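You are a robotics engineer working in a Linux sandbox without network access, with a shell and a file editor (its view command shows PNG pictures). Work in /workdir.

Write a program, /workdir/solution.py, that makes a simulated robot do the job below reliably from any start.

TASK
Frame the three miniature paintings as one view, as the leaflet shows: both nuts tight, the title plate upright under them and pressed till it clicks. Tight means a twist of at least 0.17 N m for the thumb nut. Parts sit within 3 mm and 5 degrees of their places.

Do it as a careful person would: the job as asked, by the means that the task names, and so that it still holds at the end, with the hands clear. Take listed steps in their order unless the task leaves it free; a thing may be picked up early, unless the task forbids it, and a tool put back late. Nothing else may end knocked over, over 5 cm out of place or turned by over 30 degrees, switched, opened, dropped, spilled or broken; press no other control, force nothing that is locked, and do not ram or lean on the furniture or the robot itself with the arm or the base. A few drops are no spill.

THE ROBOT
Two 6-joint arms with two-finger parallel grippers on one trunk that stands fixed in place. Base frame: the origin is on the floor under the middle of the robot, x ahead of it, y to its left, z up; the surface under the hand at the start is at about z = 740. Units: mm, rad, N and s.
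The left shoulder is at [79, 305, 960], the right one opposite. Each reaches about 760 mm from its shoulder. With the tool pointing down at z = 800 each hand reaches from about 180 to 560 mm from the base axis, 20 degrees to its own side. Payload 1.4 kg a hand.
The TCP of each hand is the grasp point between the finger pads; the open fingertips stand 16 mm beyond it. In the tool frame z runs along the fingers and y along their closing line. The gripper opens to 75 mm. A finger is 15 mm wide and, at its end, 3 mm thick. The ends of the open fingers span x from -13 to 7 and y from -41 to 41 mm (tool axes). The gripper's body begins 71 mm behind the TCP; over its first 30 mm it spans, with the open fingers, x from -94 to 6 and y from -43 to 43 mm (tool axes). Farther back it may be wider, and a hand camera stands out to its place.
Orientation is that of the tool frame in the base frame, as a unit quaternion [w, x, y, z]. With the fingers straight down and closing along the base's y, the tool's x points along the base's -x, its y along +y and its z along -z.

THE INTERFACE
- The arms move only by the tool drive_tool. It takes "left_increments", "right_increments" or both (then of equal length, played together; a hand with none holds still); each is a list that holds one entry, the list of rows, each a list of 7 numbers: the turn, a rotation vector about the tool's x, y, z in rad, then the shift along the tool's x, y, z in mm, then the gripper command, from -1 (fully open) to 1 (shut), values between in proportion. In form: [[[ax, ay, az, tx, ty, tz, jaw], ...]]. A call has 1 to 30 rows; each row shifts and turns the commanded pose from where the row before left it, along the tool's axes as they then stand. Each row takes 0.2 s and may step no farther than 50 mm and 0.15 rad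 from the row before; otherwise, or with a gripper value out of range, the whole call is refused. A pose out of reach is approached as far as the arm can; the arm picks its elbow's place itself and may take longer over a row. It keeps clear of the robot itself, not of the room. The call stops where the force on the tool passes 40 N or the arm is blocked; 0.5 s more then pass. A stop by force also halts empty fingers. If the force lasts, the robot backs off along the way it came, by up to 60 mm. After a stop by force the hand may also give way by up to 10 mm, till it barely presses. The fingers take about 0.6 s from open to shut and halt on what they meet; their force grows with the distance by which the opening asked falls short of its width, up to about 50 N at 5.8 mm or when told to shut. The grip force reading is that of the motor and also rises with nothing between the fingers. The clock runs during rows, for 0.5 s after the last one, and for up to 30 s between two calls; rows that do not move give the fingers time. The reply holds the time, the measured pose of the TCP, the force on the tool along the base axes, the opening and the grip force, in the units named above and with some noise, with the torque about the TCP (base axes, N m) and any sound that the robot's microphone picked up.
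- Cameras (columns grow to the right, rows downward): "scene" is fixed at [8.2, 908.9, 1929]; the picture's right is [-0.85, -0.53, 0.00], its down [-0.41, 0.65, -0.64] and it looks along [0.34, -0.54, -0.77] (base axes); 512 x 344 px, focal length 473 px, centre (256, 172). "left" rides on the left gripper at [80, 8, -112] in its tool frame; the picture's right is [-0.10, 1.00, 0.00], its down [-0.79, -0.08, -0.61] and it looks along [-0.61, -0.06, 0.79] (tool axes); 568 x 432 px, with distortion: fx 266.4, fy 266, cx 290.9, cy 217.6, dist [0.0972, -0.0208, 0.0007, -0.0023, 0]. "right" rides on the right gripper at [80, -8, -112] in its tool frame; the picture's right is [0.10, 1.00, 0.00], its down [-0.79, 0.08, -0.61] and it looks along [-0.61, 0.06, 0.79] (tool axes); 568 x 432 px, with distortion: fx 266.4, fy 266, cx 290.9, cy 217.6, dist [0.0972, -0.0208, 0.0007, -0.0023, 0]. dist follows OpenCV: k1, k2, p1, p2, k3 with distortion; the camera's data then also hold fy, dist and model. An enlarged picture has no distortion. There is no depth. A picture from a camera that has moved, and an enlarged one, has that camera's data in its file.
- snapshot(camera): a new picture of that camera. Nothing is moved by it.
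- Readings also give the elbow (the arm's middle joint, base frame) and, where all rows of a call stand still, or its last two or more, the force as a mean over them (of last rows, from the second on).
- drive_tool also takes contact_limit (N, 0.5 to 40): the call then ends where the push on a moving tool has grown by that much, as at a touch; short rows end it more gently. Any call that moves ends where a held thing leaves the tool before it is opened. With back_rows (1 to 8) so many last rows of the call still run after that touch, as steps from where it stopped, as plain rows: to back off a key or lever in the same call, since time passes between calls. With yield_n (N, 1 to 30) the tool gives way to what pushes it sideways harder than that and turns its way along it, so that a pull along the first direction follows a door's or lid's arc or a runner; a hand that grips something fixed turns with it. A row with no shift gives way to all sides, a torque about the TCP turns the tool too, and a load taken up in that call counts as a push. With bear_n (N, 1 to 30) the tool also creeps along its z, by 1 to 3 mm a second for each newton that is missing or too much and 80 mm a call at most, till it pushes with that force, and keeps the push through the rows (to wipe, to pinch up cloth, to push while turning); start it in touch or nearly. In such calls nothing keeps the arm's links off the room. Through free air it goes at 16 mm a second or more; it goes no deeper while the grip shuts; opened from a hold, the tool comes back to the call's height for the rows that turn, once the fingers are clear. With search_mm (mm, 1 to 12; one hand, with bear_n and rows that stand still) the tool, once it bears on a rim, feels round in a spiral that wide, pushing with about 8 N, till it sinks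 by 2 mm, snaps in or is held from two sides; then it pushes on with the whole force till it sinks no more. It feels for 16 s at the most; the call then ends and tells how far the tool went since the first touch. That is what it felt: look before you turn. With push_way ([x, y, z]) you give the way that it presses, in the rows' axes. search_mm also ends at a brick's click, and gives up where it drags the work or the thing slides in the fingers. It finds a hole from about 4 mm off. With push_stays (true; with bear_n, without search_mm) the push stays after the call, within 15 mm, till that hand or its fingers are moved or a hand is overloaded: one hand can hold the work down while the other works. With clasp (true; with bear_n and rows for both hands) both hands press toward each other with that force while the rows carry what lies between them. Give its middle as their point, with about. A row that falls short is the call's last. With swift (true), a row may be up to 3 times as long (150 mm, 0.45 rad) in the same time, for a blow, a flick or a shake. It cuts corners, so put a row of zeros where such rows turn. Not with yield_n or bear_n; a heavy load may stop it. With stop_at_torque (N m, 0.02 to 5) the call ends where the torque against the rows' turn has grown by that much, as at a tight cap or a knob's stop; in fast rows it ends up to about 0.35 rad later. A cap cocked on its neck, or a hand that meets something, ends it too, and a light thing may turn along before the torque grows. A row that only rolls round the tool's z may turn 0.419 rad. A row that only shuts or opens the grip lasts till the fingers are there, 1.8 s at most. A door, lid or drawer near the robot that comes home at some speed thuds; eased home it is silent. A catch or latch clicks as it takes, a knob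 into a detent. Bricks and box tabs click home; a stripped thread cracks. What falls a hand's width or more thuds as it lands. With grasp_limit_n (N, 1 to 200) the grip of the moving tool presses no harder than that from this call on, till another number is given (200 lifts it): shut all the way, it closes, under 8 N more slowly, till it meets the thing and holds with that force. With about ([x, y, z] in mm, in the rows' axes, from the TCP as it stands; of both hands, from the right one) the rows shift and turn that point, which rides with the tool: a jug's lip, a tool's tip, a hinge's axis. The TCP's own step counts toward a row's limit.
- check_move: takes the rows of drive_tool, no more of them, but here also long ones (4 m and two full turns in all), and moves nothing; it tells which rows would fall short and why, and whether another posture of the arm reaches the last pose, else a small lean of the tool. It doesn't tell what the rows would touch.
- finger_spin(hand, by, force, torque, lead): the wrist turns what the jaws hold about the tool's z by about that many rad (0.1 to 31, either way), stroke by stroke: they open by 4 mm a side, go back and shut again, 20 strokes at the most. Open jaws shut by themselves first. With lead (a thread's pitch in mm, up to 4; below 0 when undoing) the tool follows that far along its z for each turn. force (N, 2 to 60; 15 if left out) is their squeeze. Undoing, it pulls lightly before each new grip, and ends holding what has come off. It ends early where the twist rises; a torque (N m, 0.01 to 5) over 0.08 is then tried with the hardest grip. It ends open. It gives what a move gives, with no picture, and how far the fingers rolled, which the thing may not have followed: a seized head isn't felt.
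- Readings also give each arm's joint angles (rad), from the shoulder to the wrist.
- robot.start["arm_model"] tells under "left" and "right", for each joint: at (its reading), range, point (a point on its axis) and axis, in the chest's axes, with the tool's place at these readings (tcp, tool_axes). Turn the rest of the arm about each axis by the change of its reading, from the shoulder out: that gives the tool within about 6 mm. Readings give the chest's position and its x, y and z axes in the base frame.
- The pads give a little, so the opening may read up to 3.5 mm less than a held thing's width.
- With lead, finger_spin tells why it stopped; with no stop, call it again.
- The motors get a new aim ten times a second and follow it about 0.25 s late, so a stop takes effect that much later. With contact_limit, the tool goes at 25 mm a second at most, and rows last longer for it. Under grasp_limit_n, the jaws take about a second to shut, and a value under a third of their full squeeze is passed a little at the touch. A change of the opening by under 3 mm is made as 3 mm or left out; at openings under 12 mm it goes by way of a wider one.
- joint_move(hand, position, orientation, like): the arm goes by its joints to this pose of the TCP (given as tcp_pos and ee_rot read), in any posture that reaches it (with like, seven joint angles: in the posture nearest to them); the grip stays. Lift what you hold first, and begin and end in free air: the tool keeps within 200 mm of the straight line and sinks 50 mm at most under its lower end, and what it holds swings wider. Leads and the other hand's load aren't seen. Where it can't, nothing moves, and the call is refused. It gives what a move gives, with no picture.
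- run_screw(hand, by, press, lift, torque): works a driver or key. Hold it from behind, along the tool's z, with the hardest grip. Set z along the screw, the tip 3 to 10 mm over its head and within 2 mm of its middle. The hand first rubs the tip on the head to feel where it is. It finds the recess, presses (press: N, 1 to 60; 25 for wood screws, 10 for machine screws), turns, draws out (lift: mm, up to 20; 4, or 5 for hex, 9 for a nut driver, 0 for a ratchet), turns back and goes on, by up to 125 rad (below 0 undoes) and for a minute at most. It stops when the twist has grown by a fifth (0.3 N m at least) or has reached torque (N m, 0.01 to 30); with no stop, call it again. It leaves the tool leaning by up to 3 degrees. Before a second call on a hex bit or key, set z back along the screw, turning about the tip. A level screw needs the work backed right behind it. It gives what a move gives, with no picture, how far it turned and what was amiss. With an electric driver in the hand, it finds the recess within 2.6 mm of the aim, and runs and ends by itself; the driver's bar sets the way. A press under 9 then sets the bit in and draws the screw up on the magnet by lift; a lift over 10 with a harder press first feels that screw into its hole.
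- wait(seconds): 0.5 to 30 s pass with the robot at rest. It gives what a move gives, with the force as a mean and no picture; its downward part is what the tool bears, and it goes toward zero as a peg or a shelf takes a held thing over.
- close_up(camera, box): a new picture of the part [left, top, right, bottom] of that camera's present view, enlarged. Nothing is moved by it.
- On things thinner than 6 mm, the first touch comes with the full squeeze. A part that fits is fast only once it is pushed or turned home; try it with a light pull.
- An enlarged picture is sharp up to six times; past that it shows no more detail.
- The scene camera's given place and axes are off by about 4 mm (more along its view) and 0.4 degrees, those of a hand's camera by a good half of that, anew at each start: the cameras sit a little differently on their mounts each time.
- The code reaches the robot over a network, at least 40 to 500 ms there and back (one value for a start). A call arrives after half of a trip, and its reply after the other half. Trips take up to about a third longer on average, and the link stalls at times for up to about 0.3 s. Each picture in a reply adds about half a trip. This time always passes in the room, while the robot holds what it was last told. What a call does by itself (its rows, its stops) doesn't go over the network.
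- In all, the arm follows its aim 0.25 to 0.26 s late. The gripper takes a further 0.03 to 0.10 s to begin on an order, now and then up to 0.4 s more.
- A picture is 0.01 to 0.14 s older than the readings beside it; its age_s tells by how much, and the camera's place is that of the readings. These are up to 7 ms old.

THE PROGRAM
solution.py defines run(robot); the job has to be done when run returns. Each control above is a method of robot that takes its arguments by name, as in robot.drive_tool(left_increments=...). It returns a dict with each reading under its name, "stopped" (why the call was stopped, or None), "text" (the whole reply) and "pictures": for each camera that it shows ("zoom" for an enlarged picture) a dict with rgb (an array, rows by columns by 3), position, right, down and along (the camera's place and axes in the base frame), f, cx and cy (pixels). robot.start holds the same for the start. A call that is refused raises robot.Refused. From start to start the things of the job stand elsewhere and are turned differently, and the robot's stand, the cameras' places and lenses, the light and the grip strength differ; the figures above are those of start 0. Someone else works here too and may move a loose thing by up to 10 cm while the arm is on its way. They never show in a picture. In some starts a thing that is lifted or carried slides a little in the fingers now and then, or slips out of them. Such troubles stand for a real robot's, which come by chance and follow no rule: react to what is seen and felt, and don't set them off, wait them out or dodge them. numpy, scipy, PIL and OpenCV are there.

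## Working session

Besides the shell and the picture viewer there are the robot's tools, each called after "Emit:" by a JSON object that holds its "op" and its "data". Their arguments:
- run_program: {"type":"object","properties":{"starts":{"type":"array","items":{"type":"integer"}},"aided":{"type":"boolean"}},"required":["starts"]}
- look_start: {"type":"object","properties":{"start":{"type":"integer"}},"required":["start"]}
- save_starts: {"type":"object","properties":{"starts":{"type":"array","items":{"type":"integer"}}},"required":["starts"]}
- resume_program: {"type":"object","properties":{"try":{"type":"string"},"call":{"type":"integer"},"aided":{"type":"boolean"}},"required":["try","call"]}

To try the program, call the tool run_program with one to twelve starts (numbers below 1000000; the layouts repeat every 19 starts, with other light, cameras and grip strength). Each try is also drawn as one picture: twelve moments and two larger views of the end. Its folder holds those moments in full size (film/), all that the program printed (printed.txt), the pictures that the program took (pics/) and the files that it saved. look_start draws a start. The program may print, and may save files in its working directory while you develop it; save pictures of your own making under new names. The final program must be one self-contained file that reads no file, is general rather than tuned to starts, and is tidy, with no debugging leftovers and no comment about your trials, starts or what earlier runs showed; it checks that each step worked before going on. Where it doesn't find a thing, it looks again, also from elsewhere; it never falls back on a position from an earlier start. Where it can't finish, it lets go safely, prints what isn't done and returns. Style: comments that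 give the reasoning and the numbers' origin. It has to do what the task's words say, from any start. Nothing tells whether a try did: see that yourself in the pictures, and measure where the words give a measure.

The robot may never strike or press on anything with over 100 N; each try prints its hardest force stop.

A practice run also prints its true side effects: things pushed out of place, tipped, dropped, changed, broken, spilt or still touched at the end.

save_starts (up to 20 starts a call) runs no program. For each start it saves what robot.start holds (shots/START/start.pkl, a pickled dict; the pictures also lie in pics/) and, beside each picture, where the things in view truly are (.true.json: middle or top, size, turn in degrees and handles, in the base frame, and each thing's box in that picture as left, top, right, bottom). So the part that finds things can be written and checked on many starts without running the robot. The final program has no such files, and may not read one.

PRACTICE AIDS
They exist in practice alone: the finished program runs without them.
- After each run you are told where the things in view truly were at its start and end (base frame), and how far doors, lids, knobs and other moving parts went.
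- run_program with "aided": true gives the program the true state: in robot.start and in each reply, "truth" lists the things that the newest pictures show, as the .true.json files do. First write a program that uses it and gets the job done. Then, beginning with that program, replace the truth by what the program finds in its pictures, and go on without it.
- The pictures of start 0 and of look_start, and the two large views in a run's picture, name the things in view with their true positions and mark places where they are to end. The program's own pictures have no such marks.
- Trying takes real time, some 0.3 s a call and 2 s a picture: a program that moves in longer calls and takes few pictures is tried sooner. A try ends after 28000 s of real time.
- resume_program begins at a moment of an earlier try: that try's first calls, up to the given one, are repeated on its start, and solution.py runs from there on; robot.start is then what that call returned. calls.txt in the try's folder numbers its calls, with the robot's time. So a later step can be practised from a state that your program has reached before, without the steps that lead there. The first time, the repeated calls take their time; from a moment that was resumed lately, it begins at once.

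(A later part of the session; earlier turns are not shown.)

```bash
cd /workdir; cat src/g_things.py; cat src/k_run.py; cat exp/drop.py; cat exp/all.py; cat dev/hooks.py
```

```text
# ---------------------------------------------------------------------------------------------
# The parts, and how they are told apart and located in pictures.

HERE, HALF_TURN = np.eye(4), turn(2, np.pi)
ON_TABLE = [8, 8, 1.0, 0.006, 0.006, 0.15]  # how far off a thing seen in the map may be, along its six axes


# How a part is handled:
#   width, open   its width between the pads, and the opening to come down with
#   floor, bite   how high over its origin the fingertips end, and how far down its sides they must reach
#   spins         the number of ways round in which it can be taken
#   spots         places along its x, the best first, counted away from the camera; final_spots: for putting it in
#   cant          how far (degrees) the hand may tip across it to take it
#   roll          how far it may be tipped that way while it is put in, by the play of its guides
#   entry         how far over its seat it meets what guides it; guides: the x of the points that do
#   lays          the turns about its x (degrees) in which it can lie on the table; it is laid down in the first
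#   play          how far it may lie from its place once it is on its guides
#   across        the turn about z from its y to the closing line
Grip = namedtuple('Grip', 'width open floor bite spins spots final_spots cant roll entry guides lays play across',
                  defaults=((0,), 2.2, 0.0))
PAINTING_GRIP = Grip(50, 62, 4, 5, 2, (0, -12, 12, -22, 22), (0, -12, 12), 12, 12, BLOCK_TOP - SEAT, (-25, 25), play=3.0)
# A long rail is put on with one of its holes in the camera's view, which ends 85 mm from the pads.
LONG_GRIP = Grip(22, 34, 4, 7, 2, (0, -30, 30, -60, 60, -90, 90, -115, 115), (-70, -85, -105), 24, 12,
                 DOWEL_TOP - SEAT, (-STUD_X, STUD_X), (0, 90, 180))
SHORT_GRIP = Grip(22, 34, 4, 7, 2, (0, -18, 18, -34, 34, -52, 52), (0, -18, 18, -34), 24, 0,
                  STUD_TOP - SEAT, (-30, 30), (0, 90, 180))
NUT_GRIP = Grip(24, 40, 3.5, 4, 24, (0,), (0,), 0, 0, STUD_TOP - SEAT - RAIL_HEIGHT - THREAD, (0,), (0, 44, 90, 180))
# The plate is held so high that the fingertips are still over the rail when its pins are nearly in.
PLATE_GRIP = Grip(15, 27, 15.3, 1, 2, (0, -12, 12), (0, -8, 8), 0, 8, 6, (-17, 17))
# Off its rest it lies on its pins and one edge, and only its ends are free.
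END_GRIP = Grip(48, 60, 15.3, 1, 2, (0,), (0,), 0, 0, 6, (-17, 17), (48, 0, 90, 180), across=np.pi / 2)
PLATE_GRIPS = PLATE_GRIP, END_GRIP
SMALL = NUT_GRIP, *PLATE_GRIPS


class Thing:
    """colours and size: how it shows in the map. goal: its place in the frame, if it has one.
    alike: the turns about z that change nothing about it."""

    def __init__(self, name, shape, colours, size, grip=None, goal=None, alike=(0.0,)):
        self.name, self.shape, self.colours, self.size, self.grip, self.goal = name, shape, colours, size, grip, goal
        self.alike, self.motif = turn(2, np.array(alike)), MOTIFS.get(name.split()[0])
        self.pose, self.placed = None, False
        self.last_seen = np.zeros(3)  # where to look for it first once it is lost
        self.just_found = False  # nothing has happened since it was last searched for
        self.turned = None  # how far a nut has been screwed on
        self.misses = 0  # how many times in a row the fingers have shut without it
        self.failures = []  # the arms and tool poses with which it could not be taken or put in

    @property
    def slim(self):
        """A slim thing is turned over about its length, any other about the line between the pads."""
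        return self.size[0] > 2 * self.size[1]

    def grudge(self, arm, tools):
        """A cost on tool poses like those that have failed."""
        return sum(4 * np.exp(-(length(untwist(inv(T) @ tools) / ([50] * 3 + [0.4] * 3))) ** 2)
                   for failed, T in self.failures if failed is arm)


def all_things():
    """In the order in which they are looked for: small brass ones last, as others show brass, too."""
    both_ways, seat, top = (0, np.pi), shift(z=SEAT), shift(z=SEAT + RAIL_HEIGHT)
    sides = ('left', -STUD_X), ('right', STUD_X)
    things = [Thing(name, shape, ('rail', 'brass'), (302, 26), LONG_GRIP, seat @ shift(0, y), both_ways)
              for name, shape, y in (('plain rail', PLAIN_RAIL, DOWEL_Y), ('marked rail', MARKED_RAIL, -DOWEL_Y))]
    things += [Thing('plate', PLATE_ON_REST, ('wood', 'brass', 'card'), (70, 42), PLATE_GRIP, top @ shift(0, -DOWEL_Y, -16))]
    things += [Thing(colours[0] + ' painting', PAINTINGS[colours[0]], colours, (70, 50), PAINTING_GRIP, seat @ shift(x))
               for colours, x in ((('yellow', 'brass', 'wood', 'card'), -BLOCK_X), (('blue',), 0), (('green',), BLOCK_X))]
    things += [Thing(side + ' rail', SHORT_RAIL, ('rail',), (130, 24), SHORT_GRIP, seat @ shift(x) @ turn(2, np.pi / 2), both_ways)
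               for side, x in sides]
    things += [Thing(side + ' nut', NUT, ('brass',), (22, 22), NUT_GRIP, top @ shift(x))
               for side, x in sides]
    return {thing.name: thing for thing in things}


def best_views(views, shape, T, count):
    """The views that show the most of a shape's outline."""
    near = [v for v in views if v.shows(v.project(apply(T, shape.corners))).any()]
    return sorted(near, key=lambda v: -len(Outline(v, shape, T, (), 6).uv))[:count]


def colours_at(views, points):
    """Log-colours (rows, columns, 3) of upward faces at these points, and how well each was seen."""
    total, weight = np.zeros(points.shape), np.zeros(points.shape[:2]) + 1e-9
    for view in views:
        ray, uv = view.pose[:3, 3] - points, view.project(points)
        rgb = view.sample(uv)
        w = view.shows(uv) * (view.f * ray[..., 2] / length(ray) ** 2) ** 2 * np.where((rgb > view.white).any(-1), 0.1, 1)
        total, weight = total + w[..., None] * log_colour(rgb), weight + w
    return total / weight[..., None], weight


def patch_colour(views, T, xs, ys, z):
    colours, weight = colours_at(views, apply(T, np.stack(np.broadcast_arrays(xs, np.c_[ys], z), -1)))
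    return (colours * weight[..., None]).sum((0, 1)) / weight.sum() if weight.max() > 1e-6 else np.full(3, np.nan)


def label_contrast(views, T):
    """How much whiter than its brown a long rail is in the middle: 0.4 and more with the label, NaN if unseen.
    Shade takes 0.7 times as much from blue as from red, so with these weights a shadow counts for nothing."""
    middle, beside = (patch_colour(views, T, xs, [-3, 0, 3], RAIL_HEIGHT) for xs in ([-6, -3, 0, 3, 6], [-45, -35, 35, 45]))
    return (middle - beside) @ [-0.7, 0, 1]


def facing(views, T):
    return [view for view in views if unit((view.pose - T)[:3, 3]) @ T[:3, 2] > 0.3]


def motif_match(views, thing, T):
    """How well a thing's face matches its motif, upright and inverted: 0.7 where that is plain to see, 0.25 by chance.
    Only small-scale differences in chroma count, since half a face may lie in the sun."""
    half, ground, strokes = thing.motif
    cell = half[0] / 100
    x, y = np.meshgrid(*(np.arange(-h, h + cell / 2, cell) for h in half))
    colours, weight = colours_at(views, apply(T, np.stack([x, y, 0 * x + thing.shape.high[2]], -1)))
    drawn = np.full(colours.shape, ground, np.float32)
    for rgb, width, *ends in strokes:
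        cv2.line(drawn, *((np.reshape(ends, (2, 2)) + half) / cell).round().astype(int).tolist(), rgb, round(width / cell))

    def detail(values, seen):
        fine, coarse = (cv2.GaussianBlur(values @ CHROMA * seen[..., None], (0, 0), blur) /
                        (cv2.GaussianBlur(seen, (0, 0), blur)[..., None] + 1e-6) for blur in (1.5, 15))
        return ((fine - coarse) * seen[..., None]).astype(np.float32)

    face, motif = detail(colours, 1.0 * (weight > 1e-6)), detail(log_colour(drawn), np.ones(x.shape))[5:-5, 5:-5]
    return [cv2.matchTemplate(v, motif, cv2.TM_CCOEFF_NORMED).max() for v in (face, face[::-1, ::-1])]


def uprightness(views, thing, T):
    """Below 0 if a thing that has a top and a bottom looks turned by half a turn from T."""
    views = facing(views, T)
    return np.subtract(*motif_match(views, thing, T)) if views and thing.motif else 0


def find_leaflet(views):
    table = TableMap(views, (0, 200), (500, 220), 3)
    white = table.share('card') * ~table.covered(BOARD, np.eye(4), 8)
    # Its white lower margin lies close above the table; behind that, the map shows its front smeared out.
    for score, T in table.match(white, table.share('table'), (420, 24), np.arange(-44, 45, 2) * DEG, 1, back=0):
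        if score > 0.5:
            return refine(views, LEAFLET, T @ shift(0, -10), [6, 6, 0.3, 0.003, 0.003, 0.02], reaches=(12, 6), gap=12).pose
    return None


def locate(thing, views, table, others):
    """The fit of a thing on the table where the map shows one like it, apart from the other bodies."""
    taken = np.any([table.covered(shape, T, 5) for shape, T in others], axis=0)
    inside, ground = table.share(*thing.colours) * ~taken, np.maximum(table.bare, taken * table.seen)
    step = min(14.0 / thing.size[0], 0.13)
    offsets = planar(12, 1.5, np.linspace(-1.5, 1.5, 7) * step if thing.shape is not NUT else (0.0,))
    best = Fit(None)
    for score, T in table.match(inside, ground, thing.size, np.arange(0, 0.1 if thing.shape is NUT else np.pi, step), 3):
        seen = best_views(views, thing.shape, T, 3) if score > max(0.3, best.score) else []
        for T in [T, T @ HALF_TURN][:1 + (thing.shape is PAINTINGS['green'])] if seen else []:
            # Far from the board the views disagree by up to 10 mm, so each is fitted on its own.
            fits = [max((refine([view], thing.shape, T, ON_TABLE, start=start, reaches=(8, 5, 3))
                         for start in search(view, thing.shape, T, offsets, keep=2)), key=lambda f: f.support, default=Fit(T))
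                    for view in seen]
            fit = max(fits, key=lambda f: f.support * f.score)
            fit.score = np.sqrt(score * np.mean(sorted(f.score for f in fits)[-2:]))
            fit.parts = score, [f.score for f in fits]  #dev
            if fit.score > best.score and taken[table.covered(thing.shape, fit.pose)].mean() < 0.3:
                best = fit
    return best


def fit_near(view, shape, T, others, slack, spread=ON_TABLE, pivot=None):
    """The fit of a shape that is up to `slack` mm from T across the pivot's z."""
    shown = Outline(view, shape, T, others, 10).points
    if len(shown) < 5:
        return Fit(T)
    scale = view.f / length(apply(inv(view.pose) @ T, shown)).mean()  # pixels to the mm
    step = max(slack / 7, 2 / scale)
    angles = np.arange(-3, 4) * min(step / length(shown - shown.mean(0)).max(), spread[5] / 2) if shape is not NUT else (0.0,)
    middle = (T if pivot is None else pivot).copy()
    middle[:3, 3] = apply(T, shown.mean(0))
    starts = search(view, shape, T, planar(slack, step, angles), others, middle, 2, max(step * scale * 0.7, 2)) + [T]
    reaches = np.geomspace(max(2 * scale, 1.5 * step * scale, 6), 3, 4).round()
    return max((refine([view], shape, T, spread, others, pivot, start, reaches) for start in starts), key=lambda f: f.support)


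def likely_places(thing, views, others, around, reach):
    """Poses on the table at which these views show a thing's colours, apart from other bodies of the like."""
    paints = {solid.paint for solid in thing.shape.solids}
    paints |= {'brass', 'yellow'} if paints & {'brass', 'yellow'} else set()
    for view in views:
        view.hide([apply(inv(view.pose) @ T, solid.points) for shape, T in others for solid in shape.solids
                   if shape is LEAFLET or solid.paint in paints - {'hole', 'white', 'sky'}], 3)
    table = TableMap(views, around[:2], reach)
    inside = table.share(*thing.colours)
    angles = np.arange(0, 0.1 if thing.shape is NUT else np.pi, min(14.0 / thing.size[0], 0.13))
    found = table.match(inside, table.seen - inside, thing.size, angles, 5)
    # What falls, or is pushed aside, stays near.
    return sorted(((score * (1 + np.exp(-(length((T[:3, 3] - around)[:2]) / 150) ** 2)) / 2, T) for score, T in found if score > 0.2),
                  key=lambda v: -v[0])


def laid(shape, T, others, eye):
    """T moved along the line of sight from an eye until the shape rests on the table or on other bodies."""
    points = np.concatenate([shape.points, np.linspace(shape.edges[:, 0], shape.edges[:, 1], 13)[1:-1:2].reshape(-1, 3)])
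    points = points[::len(points) // 300 + 1]
    for _ in range(2):
        rises = np.arange(0, 60, 2.0) - apply(T, shape.points)[:, 2].min()
        clear = clearance(apply(shift(z=rises) @ T, points), 0, others, table=False) > -1
        T = slid(T, eye, apply(T, shape.centre), rises[clear.argmax()])
    return T


def guesses(thing, T, others, eye):
    """The ways in which a thing may lie that an eye sees at T: the pose, how far that may be off, and a weight
    that favours the plain ways. Near other bodies it may lie on them, or lean on them at any angle."""
    shape, random = thing.shape, np.random.default_rng(0)
    lays = [turn(2, spin) @ turn(0, lay * DEG) for lay in thing.grip.lays
            for spin in np.arange(0, 2 * np.pi - 0.01, np.pi if shape is not NUT else np.pi / 6 if lay % 180 else 7)]
    ways = [(R, (), [12, 12, 0.5, 0.006, 0.006, 0.4], 1.15) for R in lays]
    if clearance(apply(T, skin(shape))[None], 0, others, table=False)[0] < 25:
        spread = np.array([0.35, min(20 / thing.size[0], 0.35)])
        ways += [(R, others, [12, 12, 8, 0.02, 0.02, 0.4], 1.08) for R in lays]
        ways += [(twist([0, 0, 0, *random.normal(0, spread), 0]) @ lays[random.integers(len(lays) if k % 2 else 2)],
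                  others, [12, 12, 10, *spread, 0.4], 1.0) for k in range(40)]
    return [(laid(shape, shift(z=12) @ T @ R @ shift(*-shape.centre), under, eye), np.array(spread), weight)
            for R, under, spread, weight in ways]


def how_it_lies(thing, views, T, eye, others):
    """The fit, in some close views, of a thing that an eye saw at T and that may lie anyhow."""
    shape, ways, best, best_worth = thing.shape, guesses(thing, T, others, eye), Fit(None), 0

    def fitted(view, pose, slack, spread):
        return fit_near(view, shape, pose, others, slack, spread, shift(*apply(pose, shape.centre) - T[:3, 3]) @ T)

    def merit(view, fit):  # the plate's edges are much the same from both sides, but its face must show the title
        lettered = shape is PLATE and facing([view], fit.pose)
        return fit.merit * (0.78 + 0.5 * max(motif_match([view], thing, fit.pose)) if lettered else 1)

    for first in views:
        tries = [(fitted(first, pose, 20, spread), spread, weight) for pose, spread, weight in ways]
        for fit, spread, weight in sorted(tries, key=lambda v: -merit(first, v[0]) * v[2])[:5]:
            # The views' places disagree by some mm, but all must show the thing turned alike.
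            fits = [fit if view is first else fitted(view, fit.pose, 10, np.minimum(spread, [8] * 3 + [0.06] * 3)) for view in views]
            worth = weight * np.mean(list(map(merit, views, fits)))
            note_try(thing, fits, worth, weight)  #dev
            if worth > best_worth:
                # Each view tells the place across its line of sight far better than along it.
                centres = np.array([apply(f.pose, shape.centre) for f in fits])
                trust = [np.eye(3) - 0.86 * np.outer(*[unit(c - v.pose[:3, 3])] * 2) for c, v in zip(centres, views)]
                off = centres - apply(fit.pose, shape.centre)
                off = np.linalg.solve(sum(trust) + np.diag([0, 0, (3 / spread[2]) ** 2]), np.einsum('nij,nj->i', trust, off))
                pose = shift(*off) @ fit.pose
                resting = laid(shape, pose, others, np.mean([v.pose[:3, 3] for v in views], axis=0))
                if apply(resting, shape.points)[:, 2].min() < 1:  # what nothing else holds up is on the table
                    pose = resting
                if sum(uprightness([v], thing, f.pose) for v, f in zip(views, fits)) < 0:
                    pose = pose @ HALF_TURN
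                best, best_worth = Fit(pose, worth / weight), worth
                best.fits = fits  #dev
    return best
def run(robot):
    robot = Counted(robot)  #dev
    job = Job(robot)
    to_do = job.steps()
    trouble = job.persist(job.survey)
    while to_do and not trouble:
        step, name = to_do[0]
        trouble = job.persist(step, job.things[name])
        to_do = to_do if trouble else to_do[1:]
    if job.persist(job.withdraw):
        print('The hands could not be taken clear.')
    print('Not done: %s (%s).' % (', '.join(name for _, name in to_do), trouble) if to_do else 'Done.')
START=int(os.getcwd().split('start')[-1].split('_')[0]) if 'start' in os.getcwd() else 0
RNG=np.random.default_rng(START)
def let_fall(b,thing,mode):
    "takes the thing as for the assembly and lets it fall somewhere"
    arm,goal=b.fetch(thing); G=arm.load[1]; B=b.obstacles(thing)
    where=RNG.choice(['board','table','thing'],p=[.4,.4,.2])
    for k in range(4000):
        if k==2000: where='table'
        if where=='board': xy=RNG.uniform([-170,-90],[170,60])
        elif where=='thing': xy=RNG.choice([T[:2,3] for s,T in b.bodies(thing)[2:]])+RNG.normal(0,20,2)
        else: xy=RNG.uniform([-380,-230],[380,40])
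        a={0:RNG.normal(0,8),1:RNG.uniform(50,75),2:RNG.uniform(100,125)}[mode]*DEG*RNG.choice([-1,1])*(1-k/8000)
        T=shift(*xy)@turn(2,RNG.uniform(0,6.3))@tipped(thing,G,a); T=shift(z=CARRY-RNG.uniform(0,12))@T
        if arm.room(T@G)>15 and hand_clearance((T@G)[None],75,B)[0]>8 and clearance(apply(T,skin(thing.shape))[None],0,B)[0]>5 and (where!='table' or clearance(apply(level_frame(T)@shift(z=-CARRY),skin(thing.shape))[None],0,B,False)[0]>15): break
    b.carry(arm,T); say('DROP',thing.name,mode,where,pp(T)); arm.grip(75); arm.robot.wait(seconds=1); b.trouble='dropped'
def take(b,thing):
    arm,goal=b.fetch(thing); b.measure(arm,goal); say('RECOVERED',thing.name,truth_on_board(thing))
def set_aside_all(b):
    for a in filter(b.holds,b.arms): b.set_aside(a)
def job(b,todo):
    for item in todo:
        name,*modes=item; t=b.things[name]; say('=====',name)
        for mode in modes:
            if mode=='put':
                if t.shape is NUT:
                    trouble=b.persist(b.start_thread,t)
                    for a in b.arms:
                        if not a.parked: a.relax(); a.grip(40); a.glide(shift(z=40)@a.pose)
                    t.placed=True; t.pose=shift(z=5)@t.goal
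                else: trouble=b.persist(b.fit_plate if name=='plate' else b.put_in,t)
            elif mode=='take': trouble=b.persist(take,b,t) or b.persist(set_aside_all,b) or b.persist(b.seek,t,t.last_seen)
            else: trouble=b.persist(let_fall,b,t,mode); b.trouble='dropped'
            say('RESULT',name,mode,trouble or 'ok'); save_state(b,name)
            if trouble: return
def run(robot):
    b,resumed=begin(Job,robot)
    try:
        if not resumed: b.persist(b.survey); save_state(b,'survey')
        elif any(a.load for a in b.arms): b.trouble='resumed'
        job(b,eval(open('/workdir/dev/todo.txt').read())[START])
        b.persist(b.withdraw)
    finally: dump(); save_state(b,'end')
def run(robot):
    b,resumed=begin(Job,robot)
    trouble=None
    try:
        if not resumed: trouble=b.persist(b.survey); save_state(b,'survey')
        elif any(a.load for a in b.arms) or 'setback' in open('/workdir/dev/resume.txt').read(): b.trouble='resumed'
        for step,n in b.steps():
            t=b.things[n]
            if trouble or (t.placed and n!='plate') or n in SKIP: continue
            say('=====',n); trouble=b.persist(step,t); save_state(b,n)
        b.persist(b.withdraw)
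        say('GAVE UP %s'%trouble if trouble else 'DONE'); print('GAVE UP %s'%trouble if trouble else 'Done.')
    finally: dump(); save_state(b,'end')
SKIP=()
# ---- development hooks
import pickle,time,os
np.set_printoptions(precision=2,suppress=True,linewidth=170)
DEV=dict(views=[],calls=[],t0=time.time(),n=0)
def say(*a):
    if os.getcwd()=='/workdir': return
    with open('log.txt','a') as f: print('%4.0f #%d'%(time.time()-DEV['t0'],DEV['n']),*a,file=f)
def note_view(v):
    v.number=DEV['n']
    if os.getcwd()=='/workdir': return
    pic=dict(v.picture,rgb=cv2.imencode('.png',np.asarray(v.picture['rgb']),[cv2.IMWRITE_PNG_COMPRESSION,1])[1])
    with open('views.pkl','ab') as f: pickle.dump(dict(n=DEV['n'],hand=v.arm.name,q=v.q,opening=v.opening,picture=pic,errors=v.arm.errors.copy(),stand=v.arm.stand,green=v.arm.table_green,load=v.arm.load and (v.arm.load[0].name,v.arm.load[1]),taken=v.arm.taken),f)
def note_call(arm,rows,options):
    DEV['calls'].append(dict(n=DEV['n'],hand=arm.name,rows=rows,options=options,aim=arm.aim,q=arm.q,reply={k:v for k,v in arm.reply.items() if k not in('pictures','truth')}))
    if arm.reply['stopped']: say('STOP',arm.name,arm.reply['stopped'])
    snd=[l for l in arm.reply['text'].split('\n') if not l.startswith(('left_','right_','time','chest','left joints allow','right joints allow'))]
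    if snd: say('TEXT',snd)
class Counted:
    def __init__(s,r): s._r=r; s.start=r.start; s.Refused=r.Refused; DEV['truth']=r.start.get('truth')
    def __getattr__(s,k):
        def f(**a):
            DEV['n']+=1; r=getattr(s._r,k)(**a)
            if r.get('truth'): DEV['truth']=r['truth']
            return r
        return f
def dev_save(robot,**extra):
    pickle.dump(dict(start=robot.start,views=DEV['views'],calls=DEV['calls'],**extra),open('log.pkl','wb'))
def draw(fit,scale=1):
    ims=[];k=0
    for o in fit.outlines:
        im=cv2.resize(np.asarray(o.view.picture['rgb'])[...,::-1].copy(),None,fx=scale,fy=scale,interpolation=cv2.INTER_CUBIC)
        uv=o.view.project(apply(fit.pose,o.points))
        for p in uv:
            h=fit.hits[k];k+=1
            cv2.circle(im,tuple(int(round(((x+.5)*scale-.5)*16)) for x in p),16,(255,0,255) if h>.25 else (0,0,255),-1,cv2.LINE_AA,4)
        ims.append(im)
    return ims
def show_fit(fit,tag):
    if os.getcwd()=='/workdir': return
    os.makedirs('fits',exist_ok=True)
    for i,im in enumerate(draw(fit)):
        cv2.putText(im,'%s %.2f %d'%(tag,fit.score,fit.support),(4,424),0,.5,(0,255,255),1)
        cv2.imwrite('fits/%03d_%s%s.jpg'%(DEV['n'],tag.replace(' ','_'),i or ''),im)
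def pp(T): return '[%.1f %.1f %.1f | %.1f %.1f %.1f]'%(*T[:3,3],*(Rotation.from_matrix(T[:3,:3]).as_euler('xyz')/DEG))
class FakeRobot:
    def __init__(s,start): s.start=start
def replay(run):
    d=f'/workdir/runs/{run}/'
    L=pickle.load(open(d+'log.pkl','rb')) if os.path.exists(d+'log.pkl') else dict(start=pickle.load(open(d+'start.pkl','rb')))
    if os.path.exists(d+'views.pkl'):
        L['views']=[]; f=open(d+'views.pkl','rb')
        while f.peek(1): L['views'].append(pickle.load(f))
    return L,{h:Arm(FakeRobot(L['start']),h) for h in('left','right')}
def review(arms,rec,own=False,masked=True):
    a=arms[rec['hand']]; a.opening=rec['opening']
    if own: a.errors=rec['errors'].copy(); a.stand=rec['stand']; a.table_green=rec.get('green',a.table_green)
    pic=rec['picture']
    if np.ndim(pic['rgb'])<3: pic=dict(pic,rgb=cv2.imdecode(pic['rgb'],1))
    v=a.view(pic,masked); v.number=rec['n']; return v
import json,io
def save_state(b,tag):
    os.makedirs('state',exist_ok=True)
    S=dict(leaflet=b.leaflet,things={n:{k:v for k,v in t.__dict__.items() if k not in('shape','grip','failures')} for n,t in b.things.items()},n=DEV['n'],
           failures={n:[(a.name,T) for a,T in t.failures] for n,t in b.things.items()},
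           arms=[dict({k:v for k,v in a.__dict__.items() if k not in('robot','lens','reply','load')},held=a.load and (a.load[0].name,a.load[1])) for a in b.arms],rest=b.rest,setbacks=b.setbacks)
    pickle.dump(S,open('state/%03d_%s.pkl'%(DEV['n'],tag.replace(' ','_')),'wb')); say('STATE',tag)
def load_state(cls,robot,path):
    S=pickle.load(open(path,'rb')); run=os.path.dirname(os.path.dirname(path))
    live=robot.start; robot.start=pickle.load(open(run+'/start.pkl','rb')); b=cls(robot); pickle.dump(robot.start,open('start.pkl','wb')); b.leaflet=S['leaflet']; DEV['n']=S['n']
    if 'rest' in S['things']:
        T=S['things'].pop('rest')['pose']; S['things']['plate']['pose']=T@HALF_TURN if T[0,0]<0 else T
    b.rest=S.get('rest'); b.setbacks=S.get('setbacks',0)
    for n,d in S['things'].items(): b.things[n].__dict__.update({k:v for k,v in d.items() if k not in('goal','alike','size','colours','motif')})
    if b.rest is not None: b.things['plate'].shape=PLATE
    for a,d in zip(b.arms,S['arms']):
        a.__dict__.update(d)
        if d.get('held'): a.load=b.things[d['held'][0]],d['held'][1]
    for t in b.things.values(): t.failures=[(b.arms[h=='right'],T) for h,T in S.get('failures',{}).get(t.name,[])]
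    return b
def begin(cls,robot):
    "resumes from the state named in dev/resume.txt if the robot's clock has run"
    robot=Counted(robot)
    if robot.start.get('time',1)!=0 or 'arm_model' not in robot.start: return load_state(cls,robot,open('/workdir/dev/resume.txt').read().strip()),True
    pickle.dump(robot.start,open('start.pkl','wb')); return cls(robot),False
def dump(): pickle.dump(dict(start=pickle.load(open('start.pkl','rb')),views=DEV['views'],calls=DEV['calls']),open('log.pkl','wb'))
def force(a): return np.array(a.reply[a.name+'_force'])
def nut_truth(): return [(t['centre'],t['yaw'],t['tilt']) for t in DEV.get('truth') or [] if 'nut' in t['name'] and t['centre'][2]>770]
def truth_of(*tag): return [(t['name'],t['centre'],t['yaw'],t['tilt']) for t in DEV.get('truth') or [] if any(k in t['name'] for k in tag)]
def truth_on_board(thing):
    "true offset from the goal, board frame"
    L=DEV.get('truth') or []
    DEV['board']=next((t for t in L if 'board' in t['name']),DEV.get('board'))
    if not DEV['board']: return ''
    key=thing.name.split()[-1]; key={'rail':'long' if thing.grip is LONG_GRIP else 'short'}.get(key,key)
    c=DEV['board']['centre']; due=apply(thing.goal,(thing.shape.low+thing.shape.high)/2)
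    off=[(np.array([c[1]-t['centre'][1],t['centre'][0]-c[0],t['centre'][2]-740])-due,t) for t in L if key in t['name']]
    if not off: return ''
    o,t=min(off,key=lambda v:length(v[0])); return 'TRUE %s yaw %s tilt %s'%(o.round(1),t['yaw'],t['tilt'])
def crops(fit,size=300,pad=12):
    out=[];k=0
    for o in fit.outlines:
        uv=o.view.project(apply(fit.pose,o.points)); c=(uv.min(0)+uv.max(0))/2; r=np.ptp(uv,axis=0).max()/2+pad; s=size/2/r
        A=np.array([[s,0,size/2-s*c[0]],[0,s,size/2-s*c[1]]]); im=cv2.warpAffine(np.asarray(o.view.picture['rgb'])[...,::-1].copy(),A,(size,size),flags=cv2.INTER_CUBIC)
        for p in uv:
            cv2.circle(im,tuple(int(round(x*16)) for x in A@[*p,1]),24,(255,0,255) if fit.hits[k]>.25 else (0,0,255),-1,cv2.LINE_AA,4); k+=1
        cv2.putText(im,'#%d %.2f %d'%(o.view.number,fit.score,fit.support),(4,size-6),0,.5,(0,255,255),1)
        out.append(im)
    return out
def tile(ims,cols,out='/tmp/m.png'):
    ims=list(ims)+[0*ims[0]]*(-len(ims)%cols); cv2.imwrite(out,np.vstack([np.hstack(ims[i:i+cols]) for i in range(0,len(ims),cols)]))
def note_try(thing,fits,worth,weight): DEV.setdefault('tries',[]).append((worth,weight,fits))
def note_examine(thing,views,T,eye,others):
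    DEV['tries']=[]
    if os.getcwd()=='/workdir': return
    names={id(v):k for k,v in list(globals().items())+[('P'+k,v) for k,v in PAINTINGS.items()] if isinstance(v,Shape)}
    with open('exams.pkl','ab') as f: pickle.dump(dict(n=DEV['n'],thing=thing.name,shape=names[id(thing.shape)],views=[v.number for v in views],T=T,eye=eye,others=[(names[id(s)],M) for s,M in others],truth=DEV.get('truth'),board=DEV.get('board')),f)
def show_lie(thing,fit):
    if fit.pose is None: return say('LIE none')
    say('LIE',thing.name,'%.2f'%fit.score,pp(fit.pose),'tilt %.0f'%(tilt(fit.pose)/DEG),truth_near(thing,fit.pose),' '.join('%.2f(%.2f,%.0f)'%(w,k,tilt(f[0].pose)/DEG) for w,k,f in sorted(DEV['tries'],key=lambda v:-v[0])[:5]))
    if os.getcwd()=='/workdir': return
    os.makedirs('fits',exist_ok=True); ims=[im for f in fit.fits for im in crops(f,400,25)]
    if ims: cv2.imwrite('fits/%03d_lie_%s.jpg'%(DEV['n'],thing.name.replace(' ','_')),np.hstack(ims))
def truth_near(thing,T,L=None,board=None):
    L=L or DEV.get('truth') or []
    DEV['board']=board or next((t for t in L if 'board' in t['name']),DEV.get('board'))
    if not DEV['board']: return ''
    key=thing.name.split()[-1]; key={'rail':'long' if thing.grip is LONG_GRIP else 'short','plate':'title'}.get(key,key)
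    c=DEV['board']['centre']; due=apply(T,(thing.shape.low+thing.shape.high)/2)
    off=[(np.array([c[1]-t['centre'][1],t['centre'][0]-c[0],t['centre'][2]-740])-due,t) for t in L if key in t['name']]
    if not off: return 'TRUE ?'
    o,t=min(off,key=lambda v:length(v[0])); return 'TRUE %s yaw %s tilt %s'%(o.round(0),(t['yaw']+90+180)%360-180,t['tilt'])
```

```bash
cd /workdir; ls runs/037_start108/state runs/037_start108/fits | tail -50; grep -n "LIE\|SETBACK\|DROP\|PLAN" runs/037_start108/log.txt | tail -30 | cut -c1-220; cat /tmp/t4.py
```

```text
519_left_rail.jpg
526_held_left_rail.jpg
528_held_left_rail.jpg
529_board.jpg
533_held_left_rail.jpg
534_board.jpg
537_held_left_rail.jpg
538_board.jpg
546_held_left_rail.jpg
547_board.jpg
550_board.jpg
550_seated_left_rail.jpg
552_board.jpg
552_seated_left_rail.jpg
552_seated_left_rail1.jpg
555_right_rail.jpg
561_held_right_rail.jpg
576_lie_right_rail.jpg
587_lie_right_rail.jpg
598_lie_right_rail.jpg
609_lie_right_rail.jpg
620_lie_right_rail.jpg
631_lie_right_rail.jpg
642_lie_right_rail.jpg

runs/037_start108/state:
042_survey.pkl
089_yellow_painting.pkl
102_blue_painting.pkl
144_blue_painting.pkl
172_green_painting.pkl
205_green_painting.pkl
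213_setback.pkl
234_plain_rail.pkl
309_plain_rail.pkl
322_marked_rail.pkl
368_marked_rail.pkl
381_left_rail.pkl
398_setback.pkl
552_left_rail.pkl
565_right_rail.pkl
576_setback.pkl
587_setback.pkl
598_setback.pkl
609_setback.pkl
620_setback.pkl
631_setback.pkl
642_right_rail.pkl
642_setback.pkl
646_end.pkl
465:1387 #452 PLAN left rail ('left', False, '21.3', '[-2.0 0.0 -0.8 | 0.0 5.4 0.0]', '[-300.0 -115.0 20.1 | -123.0 0.0 -60.0]')
478:1449 #473 LIE left rail 0.92 [-281.6 -99.0 20.1 | 179.9 0.1 117.6] tilt 180 TRUE [-10.  -5.   5.] yaw 119.0 tilt 120 1.06(1.15,180) 1.05(1.15,180) 1.03(1.15,180) 1.01(1.15,180) 0.59(1.15,0)
481:1450 #473 PLAN left rail ('left', False, '21.6', '[1.0 -0.0 -1.0 | 0.0 -0.1 180.0]', '[-270.0 10.0 20.1 | -123.0 0.0 -40.0]')
494:1523 #495 LIE left rail 0.66 [-270.9 12.6 11.1 | 90.0 0.1 139.9] tilt 90 TRUE [-2.  1. -0.] yaw -40.0 tilt 90 0.76(1.15,90) 0.74(1.15,90) 0.47(1.15,90) 0.46(1.15,90) 0.32(1.15,0)
497:1524 #495 PLAN left rail ('left', False, '4.2', '[-0.8 12.0 11.0 | -90.0 0.0 -169.9]', '[-330.0 -190.0 5.5 | 30.0 0.0 40.0]')
510:1593 #516 LIE left rail 1.03 [-335.8 -186.7 0.1 | -0.0 0.1 -139.4] tilt 0 TRUE [ 1.  3. -0.] yaw -139.0 tilt 0 1.18(1.15,0) 1.17(1.15,0) 1.16(1.15,0) 1.16(1.15,0) 0.48(1.15,180)
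514:1593 #516 PLAN left rail ('right', True, '0.2', '[-18.8 0.0 21.0 | 180.0 10.0 180.0]', '[-140.0 0.0 14.8 | 0.0 0.0 90.0]')
557:1731 #552 PLAN right rail ('right', True, '0.1', '[-1.0 0.0 20.0 | 180.0 0.0 -0.0]', '[140.0 0.0 14.8 | 0.0 0.0 -90.0]')
566:1787 #563 DROP right rail 0 board [39.0 29.8 57.0 | -6.1 0.0 177.4]
575:1829 #576 LIE right rail 0.78 [37.0 25.0 29.7 | -40.7 -0.8 0.0] tilt 41 TRUE [0. 1. 1.] yaw 0.0 tilt 40 0.78(1.00,41) 0.77(1.00,41) 0.77(1.00,41) 0.77(1.00,41) 0.76(1.00,41)
576:1829 #576 PLAN right rail None
577:1829 #576 SETBACK the right rail cannot be gripped where it lies 
584:1877 #587 LIE right rail 0.77 [37.3 24.9 28.7 | -40.7 -1.0 -0.2] tilt 41 TRUE [-0.  1.  2.] yaw 0.0 tilt 40 0.77(1.00,41) 0.76(1.00,41) 0.75(1.00,41) 0.74(1.00,41) 0.74(1.00,41)
587:1877 #587 PLAN right rail None
588:1877 #587 SETBACK the right rail cannot be gripped where it lies 
595:1927 #598 LIE right rail 0.81 [36.5 24.5 27.3 | 41.5 0.4 179.8] tilt 41 TRUE [1. 1. 3.] yaw 0.0 tilt 40 0.81(1.00,41) 0.81(1.00,42) 0.80(1.00,41) 0.80(1.00,42) 0.80(1.00,41)
598:1927 #598 PLAN right rail None
599:1927 #598 SETBACK the right rail cannot be gripped where it lies 
606:1975 #609 LIE right rail 0.74 [37.1 24.9 28.6 | 41.5 1.8 179.7] tilt 42 TRUE [0. 1. 2.] yaw 0.0 tilt 40 0.74(1.00,42) 0.74(1.00,41) 0.74(1.00,41) 0.74(1.00,41) 0.74(1.00,41)
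609:1975 #609 PLAN right rail None
610:1975 #609 SETBACK the right rail cannot be gripped where it lies 
617:2028 #620 LIE right rail 0.75 [36.8 25.1 29.0 | -40.9 -0.7 -0.6] tilt 41 TRUE [0. 0. 1.] yaw 0.0 tilt 40 0.75(1.00,41) 0.75(1.00,41) 0.75(1.00,41) 0.75(1.00,41) 0.75(1.00,41)
620:2028 #620 PLAN right rail None
621:2028 #620 SETBACK the right rail cannot be gripped where it lies 
628:2083 #631 LIE right rail 0.77 [37.0 25.1 29.1 | -40.7 -0.6 0.0] tilt 41 TRUE [0. 0. 1.] yaw 0.0 tilt 40 0.77(1.00,41) 0.77(1.00,41) 0.76(1.00,41) 0.76(1.00,41) 0.75(1.00,41)
631:2083 #631 PLAN right rail None
632:2083 #631 SETBACK the right rail cannot be gripped where it lies 
639:2132 #642 LIE right rail 0.75 [37.1 24.9 29.2 | -40.6 -0.7 -0.1] tilt 41 TRUE [0. 1. 1.] yaw 0.0 tilt 40 0.75(1.00,41) 0.74(1.00,41) 0.73(1.00,40) 0.73(1.00,41) 0.73(1.00,40)
642:2132 #642 PLAN right rail None
643:2132 #642 SETBACK the right rail cannot be gripped where it lies 
import sys,glob; sys.path.insert(0,'/workdir/dev')
from lib import *
import lib,os
os.chdir('/tmp')
class R: start=None
b=load_state(Job,R(),sorted(glob.glob('/workdir/runs/035_start74/state/*setback.pkl'))[0]); os.chdir('/workdir')
a=b.arms[0]; t,G=a.load
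to=shift(60,-165,1.8+45)@turn(2,-140*DEG)@turn(1,-3*DEG); goal=a.within_reach(to@G)
lib.say=print
t0=time.time(); p=route(a,goal,b.obstacles(t)); print(None if p is None else len(p), time.time()-t0)
```

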